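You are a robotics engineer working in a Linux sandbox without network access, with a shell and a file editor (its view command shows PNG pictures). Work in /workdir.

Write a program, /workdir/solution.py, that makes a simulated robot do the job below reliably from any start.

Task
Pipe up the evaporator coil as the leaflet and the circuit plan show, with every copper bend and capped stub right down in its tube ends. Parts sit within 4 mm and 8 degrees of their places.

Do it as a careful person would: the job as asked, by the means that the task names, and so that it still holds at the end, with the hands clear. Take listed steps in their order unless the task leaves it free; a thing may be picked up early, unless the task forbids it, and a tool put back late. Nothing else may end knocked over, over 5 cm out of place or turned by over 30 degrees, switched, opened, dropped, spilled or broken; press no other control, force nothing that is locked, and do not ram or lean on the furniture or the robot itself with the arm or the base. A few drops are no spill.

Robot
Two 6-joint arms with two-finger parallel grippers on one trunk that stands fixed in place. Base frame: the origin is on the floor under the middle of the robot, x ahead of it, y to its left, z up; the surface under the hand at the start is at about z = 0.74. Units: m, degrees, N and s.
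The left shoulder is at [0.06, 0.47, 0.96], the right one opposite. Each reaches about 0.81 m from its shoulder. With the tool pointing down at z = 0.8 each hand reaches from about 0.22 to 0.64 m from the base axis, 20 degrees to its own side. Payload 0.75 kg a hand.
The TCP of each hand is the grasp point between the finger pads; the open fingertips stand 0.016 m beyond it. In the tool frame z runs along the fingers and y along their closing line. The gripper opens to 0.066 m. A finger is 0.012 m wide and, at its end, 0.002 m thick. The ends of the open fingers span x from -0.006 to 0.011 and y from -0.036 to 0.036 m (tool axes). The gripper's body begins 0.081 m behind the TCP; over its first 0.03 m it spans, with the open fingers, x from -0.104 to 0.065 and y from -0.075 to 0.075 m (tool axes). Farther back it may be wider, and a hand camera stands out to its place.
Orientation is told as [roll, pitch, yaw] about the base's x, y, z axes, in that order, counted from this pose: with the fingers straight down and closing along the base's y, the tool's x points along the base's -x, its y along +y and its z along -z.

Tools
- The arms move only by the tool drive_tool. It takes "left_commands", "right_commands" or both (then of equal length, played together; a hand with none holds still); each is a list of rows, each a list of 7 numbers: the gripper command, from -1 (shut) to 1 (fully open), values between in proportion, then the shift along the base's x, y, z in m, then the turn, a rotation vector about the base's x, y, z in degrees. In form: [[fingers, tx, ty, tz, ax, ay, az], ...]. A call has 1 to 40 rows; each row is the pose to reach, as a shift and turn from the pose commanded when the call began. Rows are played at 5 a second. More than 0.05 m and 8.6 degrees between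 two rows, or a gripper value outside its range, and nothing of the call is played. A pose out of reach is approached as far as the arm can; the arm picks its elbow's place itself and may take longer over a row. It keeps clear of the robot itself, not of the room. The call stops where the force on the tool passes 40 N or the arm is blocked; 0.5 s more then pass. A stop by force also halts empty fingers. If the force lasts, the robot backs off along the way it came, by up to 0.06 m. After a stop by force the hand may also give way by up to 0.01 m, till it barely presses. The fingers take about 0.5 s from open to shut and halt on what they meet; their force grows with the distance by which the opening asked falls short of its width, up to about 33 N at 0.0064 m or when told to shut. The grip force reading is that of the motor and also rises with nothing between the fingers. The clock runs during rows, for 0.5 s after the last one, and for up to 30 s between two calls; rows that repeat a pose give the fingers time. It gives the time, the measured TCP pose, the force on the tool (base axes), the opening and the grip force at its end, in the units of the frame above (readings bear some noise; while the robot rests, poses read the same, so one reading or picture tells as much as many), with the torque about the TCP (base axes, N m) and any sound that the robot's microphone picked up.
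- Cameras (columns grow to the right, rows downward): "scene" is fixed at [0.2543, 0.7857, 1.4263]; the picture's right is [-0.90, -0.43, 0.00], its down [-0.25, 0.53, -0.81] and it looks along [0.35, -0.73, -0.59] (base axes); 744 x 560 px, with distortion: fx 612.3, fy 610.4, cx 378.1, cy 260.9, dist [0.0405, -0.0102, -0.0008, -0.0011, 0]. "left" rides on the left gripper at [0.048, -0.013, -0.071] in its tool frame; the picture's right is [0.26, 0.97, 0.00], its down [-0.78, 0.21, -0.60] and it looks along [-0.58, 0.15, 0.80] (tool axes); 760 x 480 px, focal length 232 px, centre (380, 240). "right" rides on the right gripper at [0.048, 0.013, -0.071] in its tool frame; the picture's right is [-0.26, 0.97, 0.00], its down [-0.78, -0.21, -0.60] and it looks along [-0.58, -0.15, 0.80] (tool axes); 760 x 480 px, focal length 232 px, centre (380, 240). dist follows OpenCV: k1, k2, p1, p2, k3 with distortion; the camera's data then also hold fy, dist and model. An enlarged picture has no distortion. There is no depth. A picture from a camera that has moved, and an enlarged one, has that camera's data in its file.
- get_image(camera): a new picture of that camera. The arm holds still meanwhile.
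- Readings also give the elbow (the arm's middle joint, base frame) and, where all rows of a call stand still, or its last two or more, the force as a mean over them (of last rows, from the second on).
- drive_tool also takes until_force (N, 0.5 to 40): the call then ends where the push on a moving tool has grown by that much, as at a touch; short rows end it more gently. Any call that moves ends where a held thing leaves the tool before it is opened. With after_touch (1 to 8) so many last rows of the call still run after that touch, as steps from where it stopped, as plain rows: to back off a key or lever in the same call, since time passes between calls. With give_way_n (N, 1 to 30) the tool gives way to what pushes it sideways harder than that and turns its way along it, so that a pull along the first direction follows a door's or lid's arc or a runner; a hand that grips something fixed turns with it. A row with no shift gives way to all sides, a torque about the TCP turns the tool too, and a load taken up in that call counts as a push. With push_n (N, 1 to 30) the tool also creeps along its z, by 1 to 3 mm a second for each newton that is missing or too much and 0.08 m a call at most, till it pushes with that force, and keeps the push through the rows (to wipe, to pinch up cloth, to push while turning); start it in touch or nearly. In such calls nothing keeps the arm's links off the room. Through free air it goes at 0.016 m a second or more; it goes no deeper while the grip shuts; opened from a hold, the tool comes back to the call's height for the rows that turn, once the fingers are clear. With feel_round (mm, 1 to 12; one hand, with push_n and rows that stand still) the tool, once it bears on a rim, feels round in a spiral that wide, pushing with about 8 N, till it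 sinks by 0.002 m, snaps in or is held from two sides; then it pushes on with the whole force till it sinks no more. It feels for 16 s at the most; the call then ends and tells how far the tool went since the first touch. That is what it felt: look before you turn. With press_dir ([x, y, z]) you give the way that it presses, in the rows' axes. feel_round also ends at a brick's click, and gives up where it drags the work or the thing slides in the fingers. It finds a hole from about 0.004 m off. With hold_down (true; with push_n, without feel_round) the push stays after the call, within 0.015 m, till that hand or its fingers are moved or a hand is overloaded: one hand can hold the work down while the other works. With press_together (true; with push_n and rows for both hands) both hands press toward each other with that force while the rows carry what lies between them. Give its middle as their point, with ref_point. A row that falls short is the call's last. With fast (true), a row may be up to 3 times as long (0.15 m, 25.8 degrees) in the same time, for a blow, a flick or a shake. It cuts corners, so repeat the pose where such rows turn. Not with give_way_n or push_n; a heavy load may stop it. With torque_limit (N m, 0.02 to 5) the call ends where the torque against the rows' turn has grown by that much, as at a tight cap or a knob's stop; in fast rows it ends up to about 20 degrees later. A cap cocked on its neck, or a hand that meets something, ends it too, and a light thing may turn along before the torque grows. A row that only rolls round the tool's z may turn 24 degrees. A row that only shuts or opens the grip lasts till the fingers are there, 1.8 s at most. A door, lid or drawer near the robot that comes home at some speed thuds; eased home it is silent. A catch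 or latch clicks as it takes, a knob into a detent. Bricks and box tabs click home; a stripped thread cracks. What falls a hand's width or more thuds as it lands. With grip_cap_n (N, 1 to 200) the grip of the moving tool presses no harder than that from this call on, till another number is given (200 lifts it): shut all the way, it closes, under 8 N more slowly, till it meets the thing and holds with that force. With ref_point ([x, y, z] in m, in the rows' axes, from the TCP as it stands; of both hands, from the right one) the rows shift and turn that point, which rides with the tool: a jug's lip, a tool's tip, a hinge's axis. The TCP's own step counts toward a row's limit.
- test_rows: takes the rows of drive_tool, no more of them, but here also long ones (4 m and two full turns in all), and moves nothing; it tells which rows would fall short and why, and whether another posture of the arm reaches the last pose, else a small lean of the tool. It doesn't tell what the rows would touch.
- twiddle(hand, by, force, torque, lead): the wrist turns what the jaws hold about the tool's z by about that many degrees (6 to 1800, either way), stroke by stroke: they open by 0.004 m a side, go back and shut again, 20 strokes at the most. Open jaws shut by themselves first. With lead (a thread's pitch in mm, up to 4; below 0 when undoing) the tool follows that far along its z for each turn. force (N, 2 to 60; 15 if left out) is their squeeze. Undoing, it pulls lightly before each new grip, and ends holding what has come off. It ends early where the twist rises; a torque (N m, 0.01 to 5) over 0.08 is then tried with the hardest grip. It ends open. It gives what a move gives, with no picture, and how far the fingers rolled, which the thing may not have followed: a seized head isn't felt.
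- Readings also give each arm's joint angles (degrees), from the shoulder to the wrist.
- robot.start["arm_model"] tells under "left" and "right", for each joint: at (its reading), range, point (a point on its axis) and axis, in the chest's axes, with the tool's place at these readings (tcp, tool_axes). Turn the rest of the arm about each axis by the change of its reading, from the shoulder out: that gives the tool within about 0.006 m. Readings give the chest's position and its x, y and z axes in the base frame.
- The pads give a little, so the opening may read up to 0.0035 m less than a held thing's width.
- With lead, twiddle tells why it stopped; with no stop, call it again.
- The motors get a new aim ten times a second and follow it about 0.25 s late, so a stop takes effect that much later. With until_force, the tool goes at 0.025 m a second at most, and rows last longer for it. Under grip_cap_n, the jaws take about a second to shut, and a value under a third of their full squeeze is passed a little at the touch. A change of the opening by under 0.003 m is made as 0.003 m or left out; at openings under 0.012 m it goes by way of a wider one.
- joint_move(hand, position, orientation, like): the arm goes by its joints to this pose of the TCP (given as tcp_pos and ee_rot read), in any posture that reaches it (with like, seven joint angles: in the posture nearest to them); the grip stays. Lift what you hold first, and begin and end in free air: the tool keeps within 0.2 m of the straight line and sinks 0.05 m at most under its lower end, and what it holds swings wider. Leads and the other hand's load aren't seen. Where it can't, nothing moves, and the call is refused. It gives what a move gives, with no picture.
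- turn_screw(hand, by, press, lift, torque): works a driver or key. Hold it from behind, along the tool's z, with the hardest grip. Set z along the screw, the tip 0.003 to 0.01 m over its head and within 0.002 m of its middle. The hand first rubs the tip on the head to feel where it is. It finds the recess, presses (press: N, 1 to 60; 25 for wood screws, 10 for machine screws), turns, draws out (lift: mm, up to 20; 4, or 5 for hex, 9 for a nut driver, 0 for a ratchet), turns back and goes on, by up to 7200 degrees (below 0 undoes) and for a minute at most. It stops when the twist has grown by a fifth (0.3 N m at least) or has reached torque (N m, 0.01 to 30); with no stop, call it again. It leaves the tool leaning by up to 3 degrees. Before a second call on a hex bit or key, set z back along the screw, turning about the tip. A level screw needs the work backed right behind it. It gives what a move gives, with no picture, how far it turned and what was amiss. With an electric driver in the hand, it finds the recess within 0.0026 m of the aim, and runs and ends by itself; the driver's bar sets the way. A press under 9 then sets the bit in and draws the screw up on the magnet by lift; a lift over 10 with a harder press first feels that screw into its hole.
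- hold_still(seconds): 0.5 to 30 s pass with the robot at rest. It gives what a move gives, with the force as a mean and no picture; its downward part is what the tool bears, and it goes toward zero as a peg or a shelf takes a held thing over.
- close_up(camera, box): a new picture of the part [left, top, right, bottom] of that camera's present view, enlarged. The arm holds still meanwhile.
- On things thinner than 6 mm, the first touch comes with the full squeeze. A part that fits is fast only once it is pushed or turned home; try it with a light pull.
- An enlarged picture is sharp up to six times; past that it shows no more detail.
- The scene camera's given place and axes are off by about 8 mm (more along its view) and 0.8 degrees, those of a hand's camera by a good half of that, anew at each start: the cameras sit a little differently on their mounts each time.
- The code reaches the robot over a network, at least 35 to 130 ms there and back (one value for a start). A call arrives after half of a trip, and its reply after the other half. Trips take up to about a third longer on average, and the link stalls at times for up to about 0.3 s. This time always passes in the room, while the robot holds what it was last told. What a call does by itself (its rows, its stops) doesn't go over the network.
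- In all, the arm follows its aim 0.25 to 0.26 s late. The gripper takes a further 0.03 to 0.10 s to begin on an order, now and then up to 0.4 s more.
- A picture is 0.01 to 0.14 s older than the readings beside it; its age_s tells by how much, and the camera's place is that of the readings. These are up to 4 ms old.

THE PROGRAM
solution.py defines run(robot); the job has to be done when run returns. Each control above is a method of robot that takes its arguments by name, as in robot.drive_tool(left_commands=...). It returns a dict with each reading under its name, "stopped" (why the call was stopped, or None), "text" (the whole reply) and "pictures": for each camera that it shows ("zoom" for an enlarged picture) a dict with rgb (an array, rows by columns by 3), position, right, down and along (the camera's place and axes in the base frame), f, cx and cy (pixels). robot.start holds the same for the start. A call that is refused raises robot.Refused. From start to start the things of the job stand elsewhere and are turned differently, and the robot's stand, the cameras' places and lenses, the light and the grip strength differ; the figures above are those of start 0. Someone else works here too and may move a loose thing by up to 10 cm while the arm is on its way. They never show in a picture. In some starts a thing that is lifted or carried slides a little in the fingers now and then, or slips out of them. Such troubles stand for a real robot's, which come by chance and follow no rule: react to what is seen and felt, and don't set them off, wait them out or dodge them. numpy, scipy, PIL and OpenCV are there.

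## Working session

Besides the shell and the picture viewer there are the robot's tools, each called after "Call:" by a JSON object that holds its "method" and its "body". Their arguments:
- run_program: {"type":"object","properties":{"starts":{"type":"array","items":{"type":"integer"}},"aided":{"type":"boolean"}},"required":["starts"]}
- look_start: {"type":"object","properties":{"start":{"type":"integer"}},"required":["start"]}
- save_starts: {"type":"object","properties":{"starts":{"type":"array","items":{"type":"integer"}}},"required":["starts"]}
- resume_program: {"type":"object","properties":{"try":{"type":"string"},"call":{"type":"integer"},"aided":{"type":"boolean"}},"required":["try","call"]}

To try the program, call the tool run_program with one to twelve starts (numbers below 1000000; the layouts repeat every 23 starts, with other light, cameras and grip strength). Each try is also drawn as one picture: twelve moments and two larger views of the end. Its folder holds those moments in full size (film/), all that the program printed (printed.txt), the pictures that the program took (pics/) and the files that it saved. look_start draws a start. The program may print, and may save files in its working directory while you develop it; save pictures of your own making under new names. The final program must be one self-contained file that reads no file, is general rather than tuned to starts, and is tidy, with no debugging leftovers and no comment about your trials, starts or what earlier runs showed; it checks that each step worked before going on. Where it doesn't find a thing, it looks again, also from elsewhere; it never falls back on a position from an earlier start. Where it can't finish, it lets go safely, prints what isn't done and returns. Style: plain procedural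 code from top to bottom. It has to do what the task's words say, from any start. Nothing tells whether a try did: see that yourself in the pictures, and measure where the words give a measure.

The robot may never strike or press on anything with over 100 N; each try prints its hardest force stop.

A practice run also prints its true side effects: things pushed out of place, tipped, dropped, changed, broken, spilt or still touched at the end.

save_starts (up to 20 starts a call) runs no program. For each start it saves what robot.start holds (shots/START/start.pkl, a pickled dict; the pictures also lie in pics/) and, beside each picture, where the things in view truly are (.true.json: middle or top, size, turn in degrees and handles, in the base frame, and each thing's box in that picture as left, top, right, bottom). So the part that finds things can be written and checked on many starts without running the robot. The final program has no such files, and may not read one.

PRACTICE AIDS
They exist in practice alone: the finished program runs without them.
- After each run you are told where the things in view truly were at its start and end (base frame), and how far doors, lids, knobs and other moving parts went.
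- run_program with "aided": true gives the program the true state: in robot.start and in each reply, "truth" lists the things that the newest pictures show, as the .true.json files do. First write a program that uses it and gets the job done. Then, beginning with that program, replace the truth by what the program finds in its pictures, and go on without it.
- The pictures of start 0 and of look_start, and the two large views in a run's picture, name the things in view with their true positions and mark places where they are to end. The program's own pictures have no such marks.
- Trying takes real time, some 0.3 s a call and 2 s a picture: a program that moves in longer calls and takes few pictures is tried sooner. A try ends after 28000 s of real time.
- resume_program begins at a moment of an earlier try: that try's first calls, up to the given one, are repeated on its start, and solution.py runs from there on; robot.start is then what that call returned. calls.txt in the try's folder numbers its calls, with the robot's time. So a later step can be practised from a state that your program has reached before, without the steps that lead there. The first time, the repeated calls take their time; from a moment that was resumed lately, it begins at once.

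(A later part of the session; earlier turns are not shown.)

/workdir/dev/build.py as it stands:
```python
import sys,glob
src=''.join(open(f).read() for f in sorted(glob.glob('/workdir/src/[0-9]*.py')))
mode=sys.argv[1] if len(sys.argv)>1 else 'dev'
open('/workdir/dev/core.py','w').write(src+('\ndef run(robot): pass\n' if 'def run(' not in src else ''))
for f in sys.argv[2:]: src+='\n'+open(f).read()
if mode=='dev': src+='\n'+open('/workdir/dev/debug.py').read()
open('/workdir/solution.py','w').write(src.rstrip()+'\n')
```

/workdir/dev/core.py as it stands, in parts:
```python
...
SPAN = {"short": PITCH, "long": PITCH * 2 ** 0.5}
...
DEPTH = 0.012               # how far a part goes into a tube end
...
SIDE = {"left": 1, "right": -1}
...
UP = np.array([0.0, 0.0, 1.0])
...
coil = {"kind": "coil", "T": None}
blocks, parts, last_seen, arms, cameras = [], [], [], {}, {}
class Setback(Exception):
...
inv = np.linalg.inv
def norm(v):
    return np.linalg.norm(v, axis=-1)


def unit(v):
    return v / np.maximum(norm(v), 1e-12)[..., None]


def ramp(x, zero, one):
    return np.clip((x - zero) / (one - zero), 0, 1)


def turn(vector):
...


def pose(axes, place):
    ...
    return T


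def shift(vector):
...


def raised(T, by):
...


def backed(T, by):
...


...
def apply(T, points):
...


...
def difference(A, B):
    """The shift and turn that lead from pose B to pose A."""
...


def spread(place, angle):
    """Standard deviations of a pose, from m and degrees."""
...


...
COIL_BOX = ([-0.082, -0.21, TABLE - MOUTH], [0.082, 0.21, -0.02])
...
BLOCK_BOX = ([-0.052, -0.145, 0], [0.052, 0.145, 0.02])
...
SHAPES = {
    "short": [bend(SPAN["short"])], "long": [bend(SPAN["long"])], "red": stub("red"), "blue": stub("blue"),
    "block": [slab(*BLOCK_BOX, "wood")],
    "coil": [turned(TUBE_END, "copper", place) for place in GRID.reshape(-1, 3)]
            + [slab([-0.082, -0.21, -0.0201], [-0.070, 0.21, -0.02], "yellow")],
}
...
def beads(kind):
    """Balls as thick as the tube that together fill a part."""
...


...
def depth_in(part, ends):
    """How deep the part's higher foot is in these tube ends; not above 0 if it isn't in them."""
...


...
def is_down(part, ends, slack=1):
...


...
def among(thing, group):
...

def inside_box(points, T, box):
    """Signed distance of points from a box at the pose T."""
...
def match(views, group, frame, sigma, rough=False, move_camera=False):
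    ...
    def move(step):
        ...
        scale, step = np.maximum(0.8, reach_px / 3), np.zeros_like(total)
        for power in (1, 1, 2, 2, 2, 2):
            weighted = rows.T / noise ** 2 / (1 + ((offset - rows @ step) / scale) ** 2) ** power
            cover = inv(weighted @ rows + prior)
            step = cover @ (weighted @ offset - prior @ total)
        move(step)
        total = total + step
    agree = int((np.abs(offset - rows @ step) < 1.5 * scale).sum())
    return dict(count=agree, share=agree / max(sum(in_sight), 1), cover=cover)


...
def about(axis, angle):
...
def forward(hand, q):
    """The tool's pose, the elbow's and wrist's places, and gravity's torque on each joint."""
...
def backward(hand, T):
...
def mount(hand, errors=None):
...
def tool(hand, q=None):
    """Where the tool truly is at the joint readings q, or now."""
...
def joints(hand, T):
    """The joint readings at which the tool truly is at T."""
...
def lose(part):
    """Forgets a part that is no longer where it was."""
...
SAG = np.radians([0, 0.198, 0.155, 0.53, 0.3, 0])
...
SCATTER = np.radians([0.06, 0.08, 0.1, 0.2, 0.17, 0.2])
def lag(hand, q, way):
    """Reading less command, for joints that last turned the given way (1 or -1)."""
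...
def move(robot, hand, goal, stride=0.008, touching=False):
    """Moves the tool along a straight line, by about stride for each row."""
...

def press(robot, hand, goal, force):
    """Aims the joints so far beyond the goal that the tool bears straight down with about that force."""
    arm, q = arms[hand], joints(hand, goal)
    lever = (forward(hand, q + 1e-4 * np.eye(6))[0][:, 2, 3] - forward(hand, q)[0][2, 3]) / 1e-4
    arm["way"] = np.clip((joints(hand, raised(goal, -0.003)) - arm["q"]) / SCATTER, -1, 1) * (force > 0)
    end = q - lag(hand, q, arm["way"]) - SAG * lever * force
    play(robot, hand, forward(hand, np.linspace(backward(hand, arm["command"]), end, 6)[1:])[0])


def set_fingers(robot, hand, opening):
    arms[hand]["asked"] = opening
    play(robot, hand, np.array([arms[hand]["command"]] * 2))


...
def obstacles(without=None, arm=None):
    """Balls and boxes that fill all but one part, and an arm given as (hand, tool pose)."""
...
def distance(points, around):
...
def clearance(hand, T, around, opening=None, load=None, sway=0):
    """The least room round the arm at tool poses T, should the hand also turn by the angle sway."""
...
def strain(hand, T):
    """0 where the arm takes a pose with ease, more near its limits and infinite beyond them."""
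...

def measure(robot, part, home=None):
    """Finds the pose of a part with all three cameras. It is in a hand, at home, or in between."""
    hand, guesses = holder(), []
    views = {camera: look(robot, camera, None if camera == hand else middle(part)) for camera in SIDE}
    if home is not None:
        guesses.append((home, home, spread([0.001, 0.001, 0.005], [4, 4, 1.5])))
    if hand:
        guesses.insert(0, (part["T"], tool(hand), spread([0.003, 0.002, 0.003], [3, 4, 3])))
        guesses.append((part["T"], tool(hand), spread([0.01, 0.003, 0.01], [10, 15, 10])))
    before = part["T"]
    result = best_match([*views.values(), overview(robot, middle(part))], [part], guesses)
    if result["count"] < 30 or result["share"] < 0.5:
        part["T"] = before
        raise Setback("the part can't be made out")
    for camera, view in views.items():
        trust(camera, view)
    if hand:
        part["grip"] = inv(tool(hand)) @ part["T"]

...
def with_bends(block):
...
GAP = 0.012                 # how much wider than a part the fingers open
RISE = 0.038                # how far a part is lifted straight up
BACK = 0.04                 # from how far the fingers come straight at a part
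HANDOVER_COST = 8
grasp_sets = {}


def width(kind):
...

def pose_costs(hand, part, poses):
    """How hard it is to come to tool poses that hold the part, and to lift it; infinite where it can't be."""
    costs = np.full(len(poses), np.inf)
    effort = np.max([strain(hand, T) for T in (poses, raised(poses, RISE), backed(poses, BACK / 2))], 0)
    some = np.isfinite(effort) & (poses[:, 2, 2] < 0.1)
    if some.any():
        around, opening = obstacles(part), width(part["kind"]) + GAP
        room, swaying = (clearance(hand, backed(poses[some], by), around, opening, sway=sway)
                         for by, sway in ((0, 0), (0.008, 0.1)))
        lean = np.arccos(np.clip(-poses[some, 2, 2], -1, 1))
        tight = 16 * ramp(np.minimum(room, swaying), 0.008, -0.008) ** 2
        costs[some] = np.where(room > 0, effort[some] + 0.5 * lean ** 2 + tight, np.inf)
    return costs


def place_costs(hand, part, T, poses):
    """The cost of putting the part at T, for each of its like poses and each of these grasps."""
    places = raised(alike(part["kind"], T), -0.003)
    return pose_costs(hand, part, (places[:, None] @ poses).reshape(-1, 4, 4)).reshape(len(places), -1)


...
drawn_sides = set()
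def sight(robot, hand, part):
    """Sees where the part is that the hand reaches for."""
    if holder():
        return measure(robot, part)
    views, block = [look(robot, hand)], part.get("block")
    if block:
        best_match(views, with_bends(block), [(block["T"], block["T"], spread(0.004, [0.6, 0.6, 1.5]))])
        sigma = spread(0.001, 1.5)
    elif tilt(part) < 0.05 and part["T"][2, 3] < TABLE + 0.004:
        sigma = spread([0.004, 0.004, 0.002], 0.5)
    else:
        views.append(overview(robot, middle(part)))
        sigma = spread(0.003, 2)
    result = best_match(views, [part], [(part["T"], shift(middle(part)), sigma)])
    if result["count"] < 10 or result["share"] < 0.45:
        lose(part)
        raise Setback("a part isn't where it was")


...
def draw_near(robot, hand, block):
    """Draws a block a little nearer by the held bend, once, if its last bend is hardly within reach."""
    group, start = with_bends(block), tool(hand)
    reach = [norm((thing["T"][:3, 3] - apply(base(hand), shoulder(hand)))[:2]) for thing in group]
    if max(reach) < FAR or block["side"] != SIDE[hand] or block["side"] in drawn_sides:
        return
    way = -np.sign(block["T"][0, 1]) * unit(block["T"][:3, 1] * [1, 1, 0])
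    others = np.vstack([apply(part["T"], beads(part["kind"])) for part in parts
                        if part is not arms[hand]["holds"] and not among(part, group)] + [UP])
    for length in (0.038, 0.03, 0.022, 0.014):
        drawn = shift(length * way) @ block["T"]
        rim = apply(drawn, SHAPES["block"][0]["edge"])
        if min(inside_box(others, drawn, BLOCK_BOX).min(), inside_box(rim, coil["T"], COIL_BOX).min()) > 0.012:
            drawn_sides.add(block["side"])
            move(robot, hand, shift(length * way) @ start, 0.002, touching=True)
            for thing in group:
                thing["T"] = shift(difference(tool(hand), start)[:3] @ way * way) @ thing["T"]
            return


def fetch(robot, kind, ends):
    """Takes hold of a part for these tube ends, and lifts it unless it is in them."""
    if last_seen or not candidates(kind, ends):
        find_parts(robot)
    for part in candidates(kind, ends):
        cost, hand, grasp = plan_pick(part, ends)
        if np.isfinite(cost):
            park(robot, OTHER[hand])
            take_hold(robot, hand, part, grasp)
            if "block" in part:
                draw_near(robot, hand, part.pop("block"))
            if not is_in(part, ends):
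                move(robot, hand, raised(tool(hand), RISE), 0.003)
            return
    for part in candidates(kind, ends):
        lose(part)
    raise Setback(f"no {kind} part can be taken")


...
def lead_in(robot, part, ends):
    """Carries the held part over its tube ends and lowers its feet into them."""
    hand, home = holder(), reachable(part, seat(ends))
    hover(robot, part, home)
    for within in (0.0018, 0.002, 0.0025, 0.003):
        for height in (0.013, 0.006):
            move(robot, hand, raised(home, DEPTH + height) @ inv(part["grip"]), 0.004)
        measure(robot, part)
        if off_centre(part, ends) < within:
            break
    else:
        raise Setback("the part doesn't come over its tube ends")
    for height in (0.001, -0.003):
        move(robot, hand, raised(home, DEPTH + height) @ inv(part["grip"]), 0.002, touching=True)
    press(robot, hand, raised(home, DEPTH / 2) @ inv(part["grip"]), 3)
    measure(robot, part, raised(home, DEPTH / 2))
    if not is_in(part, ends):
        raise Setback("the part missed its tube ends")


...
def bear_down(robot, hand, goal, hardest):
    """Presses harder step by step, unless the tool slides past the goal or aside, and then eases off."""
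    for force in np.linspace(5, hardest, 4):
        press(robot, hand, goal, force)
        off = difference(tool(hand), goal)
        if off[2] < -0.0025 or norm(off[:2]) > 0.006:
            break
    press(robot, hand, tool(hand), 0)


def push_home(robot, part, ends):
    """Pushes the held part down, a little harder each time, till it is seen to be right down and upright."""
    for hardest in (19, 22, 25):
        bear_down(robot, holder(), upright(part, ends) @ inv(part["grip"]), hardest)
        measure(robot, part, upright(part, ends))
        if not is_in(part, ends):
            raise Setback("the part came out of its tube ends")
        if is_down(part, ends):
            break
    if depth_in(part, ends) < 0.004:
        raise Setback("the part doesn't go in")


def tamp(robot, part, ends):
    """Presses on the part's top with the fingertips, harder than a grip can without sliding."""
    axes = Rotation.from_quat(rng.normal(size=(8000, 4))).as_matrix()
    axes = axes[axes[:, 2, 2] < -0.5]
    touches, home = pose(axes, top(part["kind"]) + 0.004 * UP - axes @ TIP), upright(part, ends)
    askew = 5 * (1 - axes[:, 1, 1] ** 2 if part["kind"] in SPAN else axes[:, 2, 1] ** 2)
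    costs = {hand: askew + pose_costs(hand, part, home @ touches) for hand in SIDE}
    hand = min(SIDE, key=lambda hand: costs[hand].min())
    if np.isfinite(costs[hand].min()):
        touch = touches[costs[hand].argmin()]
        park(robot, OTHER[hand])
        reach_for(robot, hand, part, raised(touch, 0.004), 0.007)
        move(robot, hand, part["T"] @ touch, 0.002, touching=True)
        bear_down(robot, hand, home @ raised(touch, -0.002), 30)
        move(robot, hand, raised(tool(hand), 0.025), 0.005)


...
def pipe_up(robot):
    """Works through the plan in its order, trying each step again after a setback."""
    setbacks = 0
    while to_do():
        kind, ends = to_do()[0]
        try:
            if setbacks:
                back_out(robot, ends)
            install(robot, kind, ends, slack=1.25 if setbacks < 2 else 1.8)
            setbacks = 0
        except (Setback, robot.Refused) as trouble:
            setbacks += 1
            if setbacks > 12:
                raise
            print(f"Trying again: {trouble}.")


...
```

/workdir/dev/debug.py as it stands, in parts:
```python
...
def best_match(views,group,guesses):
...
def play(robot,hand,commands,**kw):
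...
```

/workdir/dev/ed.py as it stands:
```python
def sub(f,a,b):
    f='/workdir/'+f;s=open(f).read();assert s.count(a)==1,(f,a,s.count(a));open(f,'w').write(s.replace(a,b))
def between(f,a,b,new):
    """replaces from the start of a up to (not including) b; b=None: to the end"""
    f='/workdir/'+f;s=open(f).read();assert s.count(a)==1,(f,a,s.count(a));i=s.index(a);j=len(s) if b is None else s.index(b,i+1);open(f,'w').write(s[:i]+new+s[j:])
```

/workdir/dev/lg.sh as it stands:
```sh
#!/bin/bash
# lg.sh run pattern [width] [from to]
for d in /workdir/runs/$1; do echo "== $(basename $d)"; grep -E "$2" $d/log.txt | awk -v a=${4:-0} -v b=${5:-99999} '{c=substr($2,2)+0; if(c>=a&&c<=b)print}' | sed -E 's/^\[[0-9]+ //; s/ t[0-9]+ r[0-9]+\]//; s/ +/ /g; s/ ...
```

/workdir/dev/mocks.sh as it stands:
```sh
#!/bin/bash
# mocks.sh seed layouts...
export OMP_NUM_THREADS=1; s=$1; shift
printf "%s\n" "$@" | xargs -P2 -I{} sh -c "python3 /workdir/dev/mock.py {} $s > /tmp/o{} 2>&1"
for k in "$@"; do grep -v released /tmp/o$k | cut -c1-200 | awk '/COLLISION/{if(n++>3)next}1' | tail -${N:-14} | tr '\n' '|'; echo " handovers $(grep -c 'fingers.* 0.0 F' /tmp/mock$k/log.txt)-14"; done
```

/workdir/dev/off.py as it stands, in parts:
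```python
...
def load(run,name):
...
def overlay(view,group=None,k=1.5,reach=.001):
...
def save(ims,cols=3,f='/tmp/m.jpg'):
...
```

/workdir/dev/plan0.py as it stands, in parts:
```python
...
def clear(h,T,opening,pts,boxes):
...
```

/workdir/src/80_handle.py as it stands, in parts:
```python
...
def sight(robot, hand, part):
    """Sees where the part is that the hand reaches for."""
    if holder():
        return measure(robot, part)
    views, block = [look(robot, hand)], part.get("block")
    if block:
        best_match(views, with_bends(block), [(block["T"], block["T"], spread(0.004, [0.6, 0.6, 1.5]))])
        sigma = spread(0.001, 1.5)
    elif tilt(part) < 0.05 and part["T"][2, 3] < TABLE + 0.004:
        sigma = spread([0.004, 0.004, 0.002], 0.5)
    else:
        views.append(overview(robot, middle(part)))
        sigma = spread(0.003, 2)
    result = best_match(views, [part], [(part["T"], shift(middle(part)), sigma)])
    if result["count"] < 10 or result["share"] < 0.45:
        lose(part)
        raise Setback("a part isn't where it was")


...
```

```bash
cd /workdir; dev/lg.sh "013_start79" "FOUND|PICK|match (block|short|long)|SETBACK in install|block " 420 0 85; ls runs/013_start79/s00* | head -20 | xargs -n1 basename | tr '\n' ' '
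```

```text
== 013_start79
c54 match block 2 rough 220 0.98 [-1.2 -4.6 1.6 -0.1 -0 -0.2] sd [0.35 0.48 0.65 0.16 0.19 0.11]
c54 match block 2 767 0.95 [-0.1 0.1 -0.1 0.3 -0.1 0.1] sd [0.32 0.46 0.48 0.13 0.18 0.07]
c54 match block 2 770 0.95 [0 0.2 0 0.2 -0.1 0] sd [0.32 0.46 0.47 0.12 0.18 0.07]
c54 block 1 ['short' 'long' 'red' 'blue']
c60 match block 2 rough 197 0.91 [-1.6 -2.4 1.2 0.2 -0.1 0] sd [0.32 0.41 0.64 0.17 0.2 0.1]
c60 match block 2 847 0.90 [0.1 3.1 0.4 0 0 0] sd [0.3 0.4 0.46 0.12 0.18 0.06]
c60 match block 2 848 0.89 [-0 0.1 0.1 0 0 -0] sd [0.3 0.4 0.46 0.12 0.18 0.06]
c60 block -1 ['blue']
c60 FOUND 14 missing [] [('short' [737.0 192.0 748.0] 0) ('short' [689.0 206.0 749.0] 0) ('short' [641.0 219.0 749.0] 0) ('short' [592.0 232.0 749.0] 0) ('short' [544.0 245.0 750.0] 0) ('red' [400.0 70.0 740.0] 0) ('red' [520.0 313.0 740.0] 0) ('long' [648.0 -444.0 749.0] 0) ('long' [599.0 -439.0 749.0] 0) ('short' [549.0 -434.0 749.0] 0) ('short' [499.0 -429.0 749.0] 0) ('short' [449.0 -424.0 750.0] 0) ('blue' [397.
c60 PICK short [544 245 750] [(0 1) (0 2)] 5.4 left [20 1 41] [-0.48 -0.6 -0.64] [0.52 -0.78 0.35]
c64 match block 1 233 0.89 [0.9 -1.8 -0.7 -0.2 0.1 -0] sd [0.15 0.22 0.12 0.07 0.19 0.07]
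c64 match short 1 39 0.91 [0 0.1 0.1 -0 -0.3 0.1] sd [0.42 0.79 0.26 1.46 0.98 0.7]
c64 match short 1 rough 38 0.88 [0 0.1 0.1 -0 -0.4 0.1] sd [0.42 0.79 0.26 1.46 0.98 0.7]
c66 match block 1 187 0.85 [-0.8 -1.5 0 -0.1 0.4 0.1] sd [0.13 0.09 0.11 0.08 0.22 0.07]
c66 match short 1 22 0.85 [-0.5 -0.1 0.1 0.1 0.7 -0.8] sd [0.44 0.88 0.22 1.48 1.14 1.1]
c66 match short 1 rough 22 0.85 [-0.5 -0.1 0.1 0 0.6 -0.8] sd [0.44 0.88 0.22 1.48 1.13 1.1]
c68 match block 1 71 0.63 [0.3 1 0.3 -0.1 -0 -0.1] sd [0.22 0.11 0.22 0.14 0.36 0.09]
c68 match block 1 rough 77 0.67 [0.2 1 0.3 -0.1 0 -0.1] sd [0.21 0.11 0.21 0.13 0.36 0.09]
c68 match short 1 0 0.00 [0 0 -0 -0 -0 0] sd [1 1 1 1.5 1.5 1.5]
c68 match short 1 rough 0 0.00 [-0 -0 -0 -0 -0 0] sd [1 1 1 1.5 1.5 1.5]
c68 SETBACK in install a part isn't where it was
c79 match block 3 rough 340 0.91 [-2.9 -7.7 1.4 0 0 -0.3] sd [0.32 0.35 0.43 0.1 0.17 0.06]
c79 match block 3 1322 0.97 [-0.1 0.1 -0.3 0.2 -0 0] sd [0.3 0.33 0.33 0.07 0.15 0.04]
c79 match block 3 1326 0.97 [0 0 0 0 -0 -0] sd [0.3 0.33 0.33 0.07 0.15 0.04]
c79 block 1 []
c79 FOUND 14 missing [] [('red' [400.0 70.0 740.0] 0) ('red' [520.0 313.0 740.0] 0) ('long' [648.0 -444.0 749.0] 0) ('long' [599.0 -439.0 749.0] 0) ('short' [549.0 -434.0 749.0] 0) ('short' [499.0 -429.0 749.0] 0) ('short' [449.0 -424.0 750.0] 0) ('blue' [397.0 -550.0 740.0] 0) ('blue' [382.0 -289.0 740.0] 0) ('short' [737.0 192.0 748.0] 0) ('short' [689.0 205.0 748.0] 0) ('short' [641.0 219.0 748.0] 0) ('short' [592
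c79 PICK short [544 245 749] [(0 1) (0 2)] 5.9 left [20 1 41] [-0.48 -0.6 -0.64] [0.52 -0.78 0.35]
c83 match block 1 250 0.93 [-0.3 -0.3 -0.7 -0 -0 0] sd [0.16 0.22 0.12 0.07 0.21 0.07]
c83 match short 1 35 0.90 [0 0.2 -0 0 -0.1 0.1] sd [0.41 0.81 0.34 1.47 1.12 0.7]
c83 match short 1 rough 35 0.90 [0.1 0.2 -0.1 0 -0.1 0] sd [0.41 0.81 0.34 1.47 1.13 0.7]
c85 match block 1 169 0.87 [-0.7 -1.5 -0.5 -0.1 -0 0] sd [0.14 0.1 0.12 0.08 0.24 0.08]
c85 match short 1 23 0.88 [-0.7 -0.3 0.4 -0.1 -0 -0.4] sd [0.45 0.87 0.21 1.48 1.11 1.1]
c85 match short 1 rough 23 0.88 [-0.6 -0.3 0.3 -0.1 0.2 -0.5] sd [0.47 0.86 0.21 1.48 1.1 1.15]
s0054_findblock.pkl s0060_findblock.pkl s0064_block.pkl s0064_short.pkl s0066_block.pkl s0066_short.pkl s0068_block.pkl s0068_short.pkl s0079_findblock.pkl s0083_block.pkl s0083_short.pkl s0085_block.pkl s0085_short.pkl s0087_block.pkl s0087_short.pkl s0098_findblock.pkl 
```

```bash
cd /workdir && cat > /tmp/t.py <<'E'
import sys;sys.path.insert(0,'/workdir/dev')
from off import *
ims=[]
for c in('0066_short','0068_short'):
    views,s=load('013_start79',c);ims.append(overlay(views[0],k=1.2))
save(ims,2)
E
python3 /tmp/t.py;  dev/lg.sh "013_start[359]*" "DONE|SETBACK in install|TAMP|CHECK|STOP" 220 | sed -E 's/TRUE d \[[^]]*\]//'
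```

```text
== 013_start31
c95 DONE 1 short z 0.4 tilt 2.9  tilt 3 foot 0.853
c141 DONE 2 short z 0.5 tilt 1.8  tilt 2 foot 0.853
c183 DONE 3 short z 0.0 tilt 0.6  tilt 0 foot 0.853
c247 DONE 4 short z 0.8 tilt 2.6  tilt 3 foot 0.853
c312 DONE 5 short z 0.6 tilt 2.6  tilt 3 foot 0.853
c356 DONE 6 short z 0.1 tilt 0.2  tilt 0 foot 0.853
c400 DONE 7 short z 0.1 tilt 1.6  tilt 2 foot 0.853
c447 DONE 8 short z 0.3 tilt 0.2  tilt 0 foot 0.853
c490 DONE 9 long z 0.4 tilt 0.2  tilt 0 foot 0.853
c533 DONE 10 long z 0.3 tilt 0.4  tilt 0 foot 0.853
c613 TAMP
c619 DONE 11 blue z 0.4 tilt 3.1  tilt 3 foot 0.853
c670 DONE 12 blue z 0.5 tilt 3.8  tilt 4 foot 0.852
c729 DONE 13 red z 0.3 tilt 2.2  tilt 2 foot 0.853
c771 DONE 14 red z 0.2 tilt 0.1  tilt 0 foot 0.853
c784 CHECK [(0.6 0) (0.4 3) (0.5 3) (0.2 2) (0.4 3) (0.5 0) (0.3 2) (0.7 4) (0.4 4) (-0.0 0) (0.2 0) (0.1 0) (0.3 1) (0.3 2)] []
== 013_start55
c69 SETBACK in install the part has slid too far in the fingers
c124 DONE 1 short z 0.6 tilt 0.5  tilt 1 foot 0.853
c166 DONE 2 short z 0.4 tilt 1.5  tilt 1 foot 0.853
c213 DONE 3 short z 1.7 tilt 3.3  tilt 3 foot 0.854
c283 DONE 4 short z -0.0 tilt 0.3  tilt 0 foot 0.853
c358 DONE 5 short z 0.1 tilt 0.7  tilt 1 foot 0.853
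c396 SETBACK in install the part has slid too far in the fingers
c465 DONE 6 short z 0.2 tilt 0.3  tilt 0 foot 0.853
c507 DONE 7 short z 0.4 tilt 1.3  tilt 1 foot 0.853
c551 DONE 8 short z 0.7 tilt 0.5  tilt 0 foot 0.853
c594 DONE 9 long z 0.6 tilt 0.3  tilt 0 foot 0.853
c635 DONE 10 long z 0.7 tilt 1.3  tilt 1 foot 0.853
c673 SETBACK in install the part can't be made out
c682 DONE 11 blue z 0.6 tilt 2.3  tilt 3 foot 0.853
c724 DONE 12 blue z 0.7 tilt 3.1  tilt 3 foot 0.852
c783 DONE 13 red z 0.7 tilt 1.0  tilt 1 foot 0.853
c826 DONE 14 red z 0.3 tilt 3.0  tilt 3 foot 0.853
c839 CHECK [(0.8 0) (0.2 1) (0.1 0) (1.7 3) (0.2 0) (1.2 3) (0.6 1) (0.3 1) (0.5 0) (0.7 0) (0.4 1) (0.2 1) (0.7 3) (0.6 2)] []
== 013_start95
c99 DONE 1 short z 0.1 tilt 1.0  tilt 1 foot 0.853
c141 DONE 2 short z 0.8 tilt 2.4  tilt 2 foot 0.853
c182 DONE 3 short z 0.5 tilt 2.8  tilt 3 foot 0.853
c200 SETBACK in install the part has slid too far in the fingers
c253 DONE 4 short z 0.4 tilt 0.7  tilt 0 foot 0.853
c303 DONE 5 short z 0.3 tilt 0.7  tilt 1 foot 0.853
c346 DONE 6 short z 0.3 tilt 1.3  tilt 2 foot 0.853
c391 DONE 7 short z 0.3 tilt 1.6  tilt 2 foot 0.853
c438 DONE 8 short z 0.7 tilt 0.4  tilt 1 foot 0.853
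c483 DONE 9 long z 0.8 tilt 3.5  tilt 3 foot 0.853
c527 DONE 10 long z 1.1 tilt 2.6  tilt 2 foot 0.853
c610 TAMP
c617 DONE 11 blue z 0.2 tilt 0.9  tilt 1 foot 0.853
c667 DONE 12 blue z 0.8 tilt 2.7  tilt 3 foot 0.853
c725 SETBACK in install the part isn't right down yet
c764 DONE 13 red z 1.3 tilt 3.3  tilt 3 foot 0.853
c810 DONE 14 red z 0.5 tilt 1.8  tilt 2 foot 0.853
c821 CHECK [(0.3 1) (0.1 1) (0.2 0) (0.4 3) (0.1 1) (1.4 3) (0.8 1) (0.5 2) (0.4 3) (0.6 3) (0.7 1) (0.3 2) (0.4 3) (0.2 1)] []
```

View /tmp/m.jpg

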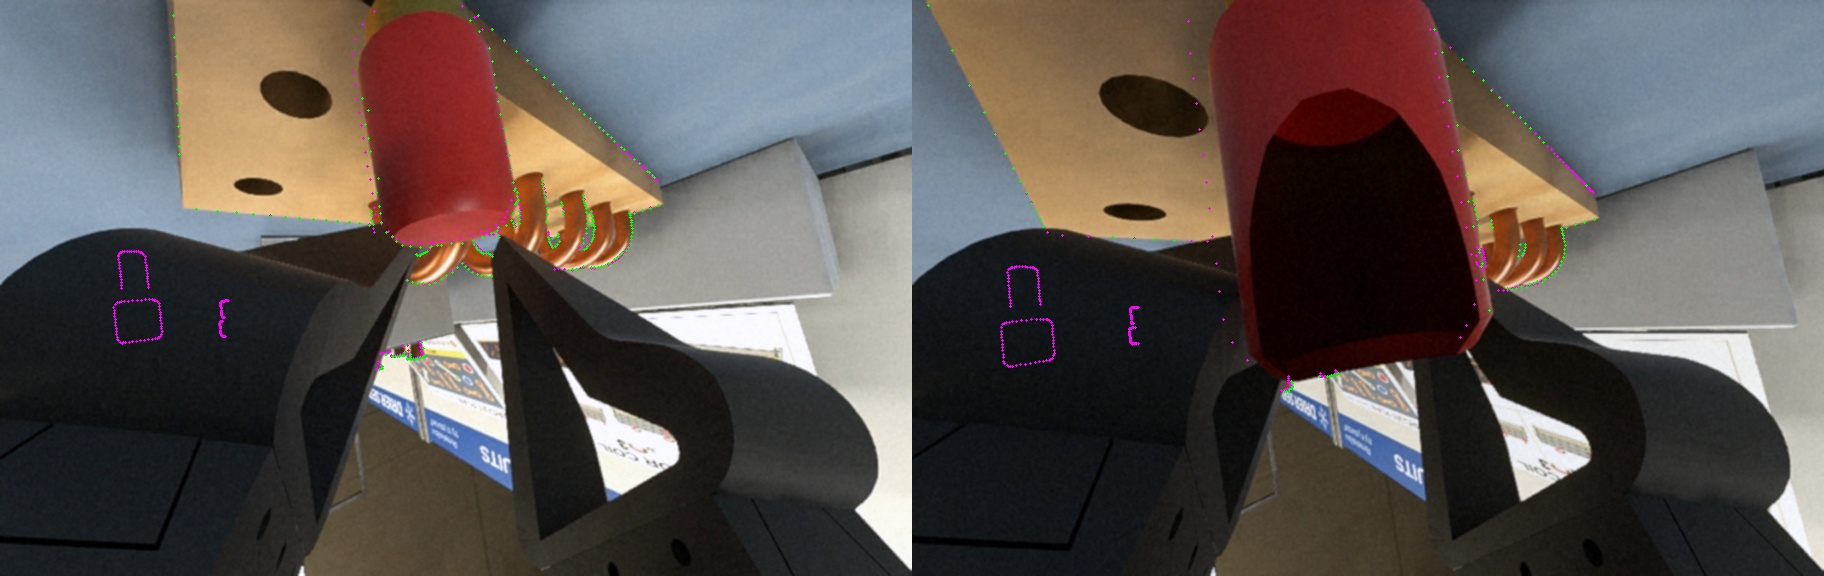

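```bash
cd /workdir && f(){ dev/lg.sh "$1" "$2" 175 $3 $4 | sed -E 's/TRUE d \[[^]]*\]//'; }; f 013_start31 "MEAS|press|PICK|TAMP|SIGHT" 533 620; f 013_start95 "MEAS|PICK|TAMP" 527 764; f 013_start55 "MEAS|PICK|DRAW|HANDOVER|SETB" 50 100;  f 013_start55 "MEAS|PICK|DRAW|HANDOVER|SETB" 358 440; f 013_start95 "MEAS|PICK|HANDOVER|SETB" 182 215
```

```text
== 013_start31
c533 MEAS 197 0.96 off 0.5 z 0.2 tilt 0.4 grip [-4.4 -0.3 56.6]  tilt 0 foot 0.853
c533 PICK blue [300 -341 740] [(1 1)] 3.6 right [0 -0 54] [-0.64 0.6 -0.48] [-0.68 -0.73 0]
c539 SIGHT 80 0.84 [300.3 -341.1 739.3] tilt 0.2  tilt 0 foot 0.74
c541 SIGHT 66 0.76 [300.1 -340.8 739.2] tilt 0.3  tilt 0 foot 0.74
c543 SIGHT 58 0.74 [299.6 -340.4 738.8] tilt 0.1  tilt 0 foot 0.74
c554 MEAS 100 0.85 off 2.1 z 37.8 tilt 0.2 grip [-0.1 -0.1 53.8]  tilt 0 foot 0.891
c559 MEAS 75 0.74 off 0.9 z 20.1 tilt 0.3 grip [-0.4 0.1 52.1]  tilt 0 foot 0.872
c562 press right 3 err [1 0.5 3.5 0.2 -0.5 -0.1] F [-2.8 -1.4 5.0] open 0.0188
c565 MEAS 52 0.87 off 0.9 z 8.5 tilt 2.9 grip [0.1 -0.5 53.7]  tilt 0 foot 0.853
c566 press right 5 err [2.6 0.6 7.9 0.2 -0.3 0] F [7.9 9.6 4.8] open 0.0186
c567 press right 10 err [2.1 0.5 7.8 0.4 -0.9 -0] F [6.0 6.3 10.4] open 0.0186
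c568 press right 14 err [1.9 0.7 7.3 0.4 -1 0.1] F [7.2 8.0 15.3] open 0.0186
c569 press right 19 err [0.7 0.2 2.6 -0 -0.5 0.1] F [-4.8 -8.4 19.3] open 0.0186
c570 press right 0 err [0 0.1 0.2 -0.2 -0.3 0.2] F [3.4 4.3 -1.7] open 0.0186
c573 MEAS 41 0.84 off 0.6 z 3.6 tilt 1.6 grip [0.3 -0 52.8]  tilt 0 foot 0.853
c574 press right 5 err [0.5 0.4 4.6 -0.3 -0.8 0.1] F [4.7 5.8 8.5] open 0.0186
c575 press right 11 err [0.9 0.2 4.4 0.2 -0.4 0] F [-4.4 -6.3 12.3] open 0.0186
c576 press right 16 err [1.3 0.7 4.2 0.3 -0.5 0.1] F [-3.9 -5.1 17.1] open 0.0186
c577 press right 22 err [1.3 1.1 4.1 -0.4 -1.1 0.3] F [7.0 8.9 20.2] open 0.0186
c578 press right 0 err [0.2 -0.4 0.2 0 0 -0.1] F [-0.4 -1.6 -0.9] open 0.0186
c581 MEAS 50 0.89 off 0.3 z 4.4 tilt 2.0 grip [0.3 -0 52.5]  tilt 0 foot 0.853
c582 press right 5 err [1.7 0.3 4.4 -0.1 -0.7 -0.1] F [5.6 5.3 8.3] open 0.0186
c583 press right 12 err [1.8 0.4 4.2 -0 -0.7 -0.1] F [0.2 -0.3 14.2] open 0.0186
c584 press right 18 err [1.7 0.4 4.2 0.1 -0.7 0] F [4.6 4.8 17.0] open 0.0186
c585 press right 25 err [1.8 0.4 4.1 0.2 -0.7 -0.1] F [4.9 4.5 22.6] open 0.0186
c586 press right 0 err [0 -0.3 0.3 -0.2 0.4 0] F [-3.7 -6.1 -1.7] open 0.0186
c589 MEAS 71 0.90 off 0.6 z 5.4 tilt 2.6 grip [0.5 0.7 50.8]  tilt 3 foot 0.856
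c594 MEAS 153 0.97 off 0.3 z 4.0 tilt 3.0 grip [0.5 0.7 50.8]  tilt 3 foot 0.856
c600 SIGHT 124 0.98 [565.3 12.6 857.9] tilt 2.8  tilt 3 foot 0.856
c603 SIGHT 112 0.93 [565.3 12.6 857.8] tilt 2.9  tilt 3 foot 0.856
c606 SIGHT 99 0.93 [565.7 12.3 857] tilt 3.4  tilt 3 foot 0.856
c608 press left 5 err [2.8 -0.4 7.9 -0.5 -0.5 -0.2] F [11.3 -7.7 4.7] open 0.0075
c609 press left 13 err [4 -0.3 7.8 -0.5 -1.2 -0] F [-2.9 4.7 15.7] open 0.0075
c610 press left 22 err [3.3 -0.6 4.7 -0.6 -0.6 0.3] F [-7.9 7.6 18.7] open 0.0075
c611 press left 30 err [3.2 -1.3 4.1 -0.6 -0.8 -0.3] F [-0.4 1.5 27.2] open 0.0075
c612 press left 0 err [-0.1 -1.1 0 -0.1 0 -0.2] F [-1.9 0.4 -1.4] open 0.0075
c613 TAMP
c619 MEAS 181 0.97 off 0.4 z 0.4 tilt 3.1 grip [0.5 0.7 50.8]  tilt 3 foot 0.853
c619 PICK blue [214 -346 740] [(2 6)] 1.0 right [3 2 49] [-0.55 -0.4 -0.73] [-0.59 0.81 0]
== 013_start95
c527 MEAS 230 0.97 off 0.3 z 0.7 tilt 2.6 grip [-1.3 -0.2 56.9]  tilt 2 foot 0.853
c527 PICK blue [374 -309 741] [(1 1)] 4.8 right [0 -0 54] [0.45 -0.57 -0.69] [0.78 0.62 -0]
c546 MEAS 124 0.79 off 2.0 z 39.5 tilt 0.6 grip [1.2 -1.1 52.1]  tilt 1 foot 0.892
c551 MEAS 111 0.83 off 2.0 z 17.1 tilt 0.2 grip [1.4 -1.2 53.1]  tilt 0 foot 0.871
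c556 MEAS 100 0.84 off 0.8 z 15.2 tilt 1.3 grip [1.2 -1.4 54.9]  tilt 2 foot 0.868
c562 MEAS 81 0.81 off 0.8 z 9.0 tilt 0.5 grip [1.2 -1.3 54.2]  tilt 0 foot 0.862
c570 MEAS 71 0.77 off 0.7 z 3.3 tilt 1.9 grip [1.1 -1 55.3]  tilt 1 foot 0.857
c578 MEAS 72 0.76 off 0.8 z 3.0 tilt 2.4 grip [0.7 -0.7 54.6]  tilt 2 foot 0.856
c586 MEAS 76 0.77 off 0.7 z 2.5 tilt 3.0 grip [0.2 -0.2 54.3]  tilt 3 foot 0.855
c591 MEAS 173 0.92 off 0.4 z 2.9 tilt 2.7 grip [0.2 -0.2 54.3]  tilt 3 foot 0.855
c610 TAMP
c617 MEAS 186 1.00 off 0.3 z 0.2 tilt 0.9 grip [0.2 -0.2 54.3]  tilt 1 foot 0.853
c617 PICK blue [248 -329 740] [(2 6)] 0.9 right [3 2 50] [-0.56 -0.3 -0.78] [-0.47 0.88 0]
c635 MEAS 80 0.90 off 1.2 z 36.6 tilt 0.7 grip [2.9 1.5 50]  tilt 1 foot 0.889
c640 MEAS 73 0.94 off 1.2 z 19.0 tilt 0.1 grip [2.8 1.6 49.5]  tilt 0 foot 0.871
c646 MEAS 64 0.91 off 0.9 z 9.5 tilt 0.5 grip [2.9 1.6 49.6]  tilt 0 foot 0.862
c654 MEAS 56 0.90 off 0.4 z 2.5 tilt 2.4 grip [3.2 1.8 49.3]  tilt 3 foot 0.854
c662 MEAS 51 0.86 off 1.0 z 0.9 tilt 1.2 grip [3.4 1.7 48.6]  tilt 3 foot 0.853
c667 MEAS 121 0.94 off 0.4 z 0.8 tilt 2.7 grip [3.4 1.7 48.6]  tilt 3 foot 0.853
c667 PICK red [252 207 740] [(2 4)] 1.5 left [-0 -0 54] [-0.74 -0.25 -0.62] [0.32 -0.95 -0]
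c685 MEAS 150 0.84 off 1.7 z 39.8 tilt 0.9 grip [-2 -0.7 53]  tilt 1 foot 0.893
c690 MEAS 111 0.81 off 0.2 z 18.9 tilt 0.3 grip [-2 -0.6 53]  tilt 0 foot 0.872
c696 MEAS 79 0.75 off 0.9 z 8.6 tilt 1.7 grip [-2 -0.7 53]  tilt 1 foot 0.861
c704 MEAS 60 0.66 off 0.8 z 4.3 tilt 3.8 grip [-2 -0.8 52.6]  tilt 4 foot 0.857
c712 MEAS 53 0.64 off 0.8 z 3.3 tilt 3.1 grip [-2.1 -1 51.7]  tilt 3 foot 0.856
c720 MEAS 51 0.72 off 0.4 z 1.4 tilt 7.0 grip [-6.8 -2.4 41.2]  tilt 8 foot 0.853
c725 MEAS 110 0.85 off 0.5 z 1.8 tilt 7.4 grip [-6.8 -2.4 41.2]  tilt 8 foot 0.853
c733 MEAS 166 0.97 off 0.8 z 2.3 tilt 8.2 grip [-6.8 -2.4 41.2]  tilt 8 foot 0.853
c733 PICK red [487 -83 855] [(2 4)] 0.6 right [1 -2 53] [0.15 -0.4 -0.9] [0.94 0.35 -0]
c751 MEAS 88 0.98 off 0.9 z 1.9 tilt 7.3 grip [1.5 -3 53.7]  tilt 7 foot 0.853
c759 MEAS 98 0.95 off 0.3 z 1.2 tilt 3.3 grip [0.9 -2.3 52.9]  tilt 3 foot 0.853
c764 MEAS 171 0.99 off 0.4 z 1.3 tilt 3.3 grip [0.9 -2.3 52.9]  tilt 3 foot 0.853
c764 PICK red [400 217 740] [(2 0)] 0.6 left [1 1 53] [0.27 0.29 -0.92] [-0.74 0.67 -0]
== 013_start55
c50 PICK short [565 208 748] [(0 1) (0 2)] 6.7 left [7 1 49] [-0.16 -0.81 -0.57] [0.31 -0.59 0.75]
c60 DRAW {1} [608 210 740] [611 723 678 633 590]
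c69 MEAS 223 0.97 off 16.4 z 42.4 tilt 18.3 grip [6.5 0.2 46.6]  tilt 19 foot 0.892
c69 SETBACK in install the part has slid too far in the fingers
c69 HANDOVER left 12.2 [7 0 47] [-0.23 -0.54 -0.81] [0.2 -0.84 0.51] -> [-31 3 44] [0.7 -0.21 -0.69] [-0.18 -0.98 0.12] at [357 -18 898]
c78 MEAS 196 0.95 off 275.1 z 45.5 tilt 11.6 grip [6.3 0.2 46.1]  tilt 12 foot 0.892
c82 MEAS 214 0.96 off 275.2 z 45.4 tilt 11.6 grip [6.2 0.4 46]  tilt 12 foot 0.892
c86 MEAS 198 0.94 off 275.1 z 45.2 tilt 11.7 grip [6.4 0.3 46.2]  tilt 12 foot 0.892
c100 MEAS 284 0.99 off 2.4 z 40.8 tilt 0.3 grip [-30.8 2.9 44.8]  tilt 0 foot 0.893
== 013_start55
c358 MEAS 157 0.91 off 0.3 z -0.0 tilt 0.7 grip [-17.1 0.7 38.3]  tilt 1 foot 0.853
c358 HANDOVER left 13.1 [29 5 39] [-0.54 -0.55 -0.64] [0.63 -0.77 0.13] -> [-8 -2 50] [0.54 0.69 -0.47] [-0.28 0.68 0.67] at [295 -98 942]
c358 PICK short [738 236 749] [(0 0) (1 0)] 21.1 left [29 5 39] [-0.54 -0.55 -0.64] [0.63 -0.77 0.13]
c367 DRAW {1} [615 219 742] [616]
c368 HANDOVER left 8.9 [29 6 39] [-0.54 -0.55 -0.64] [0.63 -0.77 0.13] -> [-8 -2 50] [0.54 0.69 -0.47] [-0.28 0.68 0.67] at [328 25 936]
c375 MEAS 145 0.91 off 272.4 z 81.5 tilt 12.3 grip [27.4 5.7 39.4]  tilt 13 foot 0.929
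c379 MEAS 147 0.94 off 272.5 z 81.2 tilt 12.4 grip [27.4 5.9 39.5]  tilt 13 foot 0.929
c383 MEAS 121 0.91 off 272.6 z 81.1 tilt 12.3 grip [27.4 5.9 39.4]  tilt 13 foot 0.929
c396 MEAS 288 0.97 off 2.0 z 37.7 tilt 1.0 grip [-8.2 -2.5 49]  tilt 1 foot 0.89
c396 SETBACK in install the part has slid too far in the fingers
c396 HANDOVER right 2.5 [-8 -3 49] [0.55 0.68 -0.49] [-0.26 0.69 0.67] -> [28 -0 28] [-0.64 0.05 -0.76] [0.06 1 0.01] at [366 25 931]
c404 MEAS 193 0.93 off 249.8 z 76.0 tilt 45.6 grip [-8.6 -2.5 49.1]  tilt 46 foot 0.923
c408 MEAS 171 0.91 off 249.6 z 75.8 tilt 45.6 grip [-8.5 -2.5 49.2]  tilt 46 foot 0.923
c412 MEAS 132 0.89 off 249.5 z 75.7 tilt 45.3 grip [-8.5 -2.4 49.4]  tilt 46 foot 0.923
c425 MEAS 238 0.95 off 0.9 z 38.5 tilt 0.5 grip [27 -0.2 27.7]  tilt 1 foot 0.891
c430 MEAS 187 0.91 off 0.9 z 18.3 tilt 0.2 grip [26.9 -0.3 28.1]  tilt 0 foot 0.871
c436 MEAS 153 0.93 off 0.4 z 7.5 tilt 0.5 grip [26.7 -0.1 27.9]  tilt 0 foot 0.86
== 013_start95
c182 MEAS 129 0.98 off 0.2 z 0.5 tilt 2.8 grip [11.6 -0.4 42.7]  tilt 3 foot 0.853
c182 PICK short [629 277 748] [(0 4) (1 4)] 5.1 left [-20 1 41] [0.55 -0.62 -0.56] [0.52 0.78 -0.35]
c200 MEAS 111 0.95 off 36.1 z 41.0 tilt 18.1 grip [-16.7 -0 40.3]  tilt 18 foot 0.89
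c200 SETBACK in install the part has slid too far in the fingers
c200 HANDOVER left 1.8 [-17 -0 40] [0.74 -0.07 -0.67] [0.05 1 -0.04] -> [20 -0 41] [-0.77 0.02 -0.64] [-0.01 -1 -0.01] at [373 -56 953]
c208 MEAS 105 0.91 off 179.9 z 98.8 tilt 11.2 grip [-17 -0.1 40.4]  tilt 11 foot 0.95
c212 MEAS 107 0.93 off 179.9 z 98.8 tilt 11.1 grip [-17.2 -0 40.4]  tilt 11 foot 0.95
```

```bash
cd /workdir && python3 - <<'E'
import sys;sys.path.insert(0,'dev')
from ed import *
S,V,A,P,L,F,K,H,R=['src/%s.py'%n for n in('20_shapes','30_vision','40_arm','50_plan','60_look','65_find','70_pick','80_handle','90_run')]
sub(V,'return dict(count=agree, share=agree / max(sum(in_sight), 1), cover=cover)','return dict(count=agree, in_sight=sum(in_sight), share=agree / max(sum(in_sight), 1), cover=cover)')
sub(H,'''    if result["count"] < 10 or result["share"] < 0.45:
        lose(part)''','''    if result["count"] < 0.45 * result["in_sight"] - 4:
        lose(part)''')
sub(K,'''grasp_sets = {}
''','''grasp_sets = {}
unlucky = []                # tool poses at which the present step has gone wrong
''')
between(K,'def pose_costs','def place_costs','''def pose_costs(hand, part, poses):
    """How hard it is to come to tool poses that hold the part, and to lift it; infinite where it can't be."""
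    costs = np.max([strain(hand, T) for T in (poses, raised(poses, RISE), backed(poses, BACK / 2))], 0)
    costs[poses[:, 2, 2] > 0.1] = np.inf
    T = poses[np.isfinite(costs)]
    if len(T):
        around, opening = obstacles(part), width(part["kind"]) + GAP
        room = clearance(hand, T, around, opening)
        swaying = clearance(hand, backed(T, 0.008), around, opening, sway=0.1)
        tight = np.where(room > 0, 16 * ramp(np.minimum(room, swaying), 0.008, -0.008) ** 2, np.inf)
        line_of_sight = apply(T, np.outer([0.4, 0.55, 0.7], mount(hand)[:3, 3]))
        blind = 3 * ramp(distance(line_of_sight, around).min(1), 0.012, 0.002)
        leaning = 0.5 * np.arccos(np.clip(-T[:, 2, 2], -1, 1)) ** 2
        tried = sum(3 * ramp(norm(difference(T, other) / spread(0.06, 35)), 1, 0.3) for other in unlucky)
        costs[np.isfinite(costs)] += tight + blind + leaning + tried
    return costs


''')
sub(R,'''            setbacks = 0
        except (Setback, robot.Refused) as trouble:
            setbacks += 1
''','''            setbacks = 0
            unlucky.clear()
        except (Setback, robot.Refused) as trouble:
            setbacks += 1
            unlucky.extend(tool(hand) for hand in SIDE)
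''')
sub(L,'''[10, 15, 10])))
''','''[10, 15, 10])))
    if hand and part["kind"] in SPAN:
        guesses.append((lying_flat(hand, part), tool(hand), spread([0.004, 0.003, 0.004], 8)))
''')
sub(L,'''def measure(''','''def lying_flat(hand, part):
    """The pose of a held bend, should it have rolled till it lies flat between the fingers."""
    normal = part["grip"][:3, 1] * np.sign(part["grip"][1, 1])
    roll = unit(np.cross(normal, [0, 1, 0])) * np.arccos(min(normal[1], 1))
    return tool(hand) @ pose(turn(roll), np.zeros(3)) @ part["grip"]


def measure(''')
between(A,'def press(','def set_fingers','''def press(robot, hand, goal, force):
    """Holds the tool right over the goal and lets it bear straight down with about that force."""
    goal = raised(goal, tool(hand)[2, 3] - goal[2, 3])
    arm, q = arms[hand], joints(hand, goal)
    lever = (forward(hand, q + 1e-4 * np.eye(6))[0][:, 2, 3] - forward(hand, q)[0][2, 3]) / 1e-4
    arm["way"] = np.clip((joints(hand, raised(goal, -0.005)) - arm["q"]) / SCATTER, -1, 1) * (force > 0)
    end = q - lag(hand, q, arm["way"]) - SAG * lever * force
    play(robot, hand, forward(hand, np.linspace(backward(hand, arm["command"]), end, 6)[1:])[0])


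''')
sub(H,'''    press(robot, hand, raised(home, DEPTH / 2) @ inv(part["grip"]), 3)''','''    press(robot, hand, home @ inv(part["grip"]), 6)''')
sub(H,'np.linspace(5, hardest, 4):','[*np.linspace(8, hardest, 4), hardest]:')
sub(H,'''    for hardest in (19, 22, 25):
''','''    for hardest, enough in ((20, DEPTH), (23, DEPTH / 2), (26, 0)):
''')
sub(H,'''        if is_down(part, ends):
            break
''','''        if is_down(part, ends) or enough < min(depth_in(part, ends), DEPTH):
            break
''')
sub(H,'raised(touch, -0.002), 30)','raised(touch, -0.002), 32)')
between(H,'    way = -np.sign(block','def fetch','''    along = -np.sign(block["T"][0, 1]) * unit(block["T"][:3, 1] * [1, 1, 0])
    others = np.vstack([apply(part["T"], beads(part["kind"])) for part in parts
                        if part is not arms[hand]["holds"] and not among(part, group)] + [UP])
    for length in (0.038, 0.028, 0.018):
        for way in about(2, np.radians([0, 10, -10, 20, -20])) @ along:
            drawn = shift(length * way) @ block["T"]
            rim = apply(drawn, SHAPES["block"][0]["edge"])
            if min(inside_box(others, drawn, BLOCK_BOX).min(), inside_box(rim, coil["T"], COIL_BOX).min()) > 0.014:
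                drawn_sides.add(block["side"])
                move(robot, hand, shift(length * way) @ start, 0.002, touching=True)
                for thing in group:
                    thing["T"] = shift(difference(tool(hand), start)[:3] @ way * way) @ thing["T"]
                return


''')
E
dev/lg.sh "013_start[35][15]" "move|match block|DRAW|fingers" 150 54 66;  dev/lg.sh "013_start31" "match block" 150 141 150; dev/lg.sh "013_start55" "match block" 150 166 175
```

```text
== 013_start31
c56 match block 1 374 0.97 [-1.3 -1.3 0.5 -0.4 -0 -0.2] sd [0.09 0.12 0.1 0.05 0.16 0.04]
c57 move left err [-0.2 -0.2 -0.1 0 0.1 0.3] F [-7.0 2.4 3.1] open 0.0241
c58 match block 1 349 0.95 [0.1 0 -0.3 0 0 -0] sd [0.08 0.1 0.08 0.04 0.15 0.04]
c59 move left err [-0 0.5 0.8 0.1 -0.1 -0.2] F [-7.6 3.1 4.4] open 0.0241
c60 match block 1 327 0.96 [-0.1 -0.2 -0.1 -0.1 0.1 -0] sd [0.07 0.08 0.07 0.04 0.14 0.04]
c61 fingers left 0.0 F [-3.3 2.2 4.9] open 0.0113 33.0
c62 move left err [2.3 1.4 1.4 0.1 0 0.3] F [8.6 -1.4 -6.4] open 0.0113
c62 DRAW {1} [583 208 741] [592 713 664 616 568]
c63 move left err [-0.9 -0.5 -1.4 0 0.3 0.1] F [7.1 -1.5 -8.5] open 0.0113
== 013_start55
c54 match block 1 158 0.85 [0.6 -0 0.8 0.2 -0.6 0.1] sd [0.13 0.17 0.15 0.09 0.29 0.06]
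c55 move left err [1.6 0.5 -0.6 -0 -0.2 -0.2] F [-7.1 3.5 3.5] open 0.0241
c56 match block 1 143 0.84 [0.2 -0.3 0 -0.2 -0.2 0.1] sd [0.13 0.12 0.14 0.09 0.3 0.06]
c57 move left err [0.2 0.5 -0.5 0 -0.1 -0] F [-7.8 4.3 4.1] open 0.0241
c58 match block 1 157 0.90 [-1.7 -3.2 -0.3 -0.2 0.3 0.1] sd [0.08 0.08 0.13 0.08 0.25 0.05]
c59 fingers left 0.0 F [-8.3 5.2 4.5] open 0.011 31.3
c60 move left err [2.2 0.6 1.6 0.3 -0.6 0.1] F [8.8 -4.7 -5.1] open 0.0101
c60 DRAW {1} [608 210 740] [611 723 678 633 590]
c61 move left err [-1.3 -1.9 -0.7 0.1 0.1 -0.4] F [7.0 -5.3 -8.7] open 0.01
== 013_start31
c146 match block 1 353 0.91 [2.3 -3.2 0 -0 -0.2 1] sd [0.08 0.07 0.09 0.05 0.16 0.04]
c148 match block 1 337 0.92 [0.3 -0.1 -0.5 0.1 -0 -0] sd [0.07 0.07 0.08 0.04 0.16 0.04]
c150 match block 1 323 0.94 [-0.2 -0.4 0.2 -0 -0.1 0.1] sd [0.07 0.06 0.07 0.03 0.16 0.04]
== 013_start55
c171 match block 1 249 0.67 [7.7 -6.2 1.1 0.3 -1 3.5] sd [0.14 0.24 0.25 0.1 0.21 0.06]
c171 match block 1 rough 346 0.94 [7.4 -7.3 0.4 0.2 -0.8 3.4] sd [0.09 0.08 0.1 0.05 0.19 0.05]
c173 match block 1 348 0.93 [0.1 0.3 -0 -0 -0.3 0.1] sd [0.09 0.08 0.1 0.05 0.17 0.04]
c175 match block 1 334 0.94 [0.1 0.1 -0.2 0 -0.2 0] sd [0.08 0.06 0.09 0.04 0.16 0.04]
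```

```bash
cd /workdir && python3 - <<'E'
import sys;sys.path.insert(0,'dev')
from ed import *
sub('src/80_handle.py','''        best_match(views, with_bends(block), [(block["T"], block["T"], spread(0.004, [0.6, 0.6, 1.5]))])
''','''        sigmas = spread(0.004, [0.6, 0.6, 1.5]), spread([0.01, 0.01, 0.003], [0.6, 0.6, 4])
        best_match(views, with_bends(block), [(block["T"], block["T"], sigma) for sigma in sigmas])
''')
E
python3 dev/build.py dev; dev/mocks.sh 0 10 9; N=40 DROP=0.02 dev/mocks.sh 2 0 7
```

```text
COLLISION left -0.0015 [0.55 0.26 0.79] t 133|COLLISION left -0.0027 [0.55 0.26 0.79] t 134|COLLISION left -0.0037 [0.55 0.26 0.79] t 134|COLLISION left -0.0044 [0.55 0.26 0.79] t 134|MOCK 10 0 seated 14 sim 1090 pics 291 real 102| handovers 16-14
MOCK 9 0 seated 14 sim 1110 pics 291 real 101| handovers 16-14
Still running in the background as job /tmp/bash_jobs.1000/821a50be8bfc (pid 3162).
```

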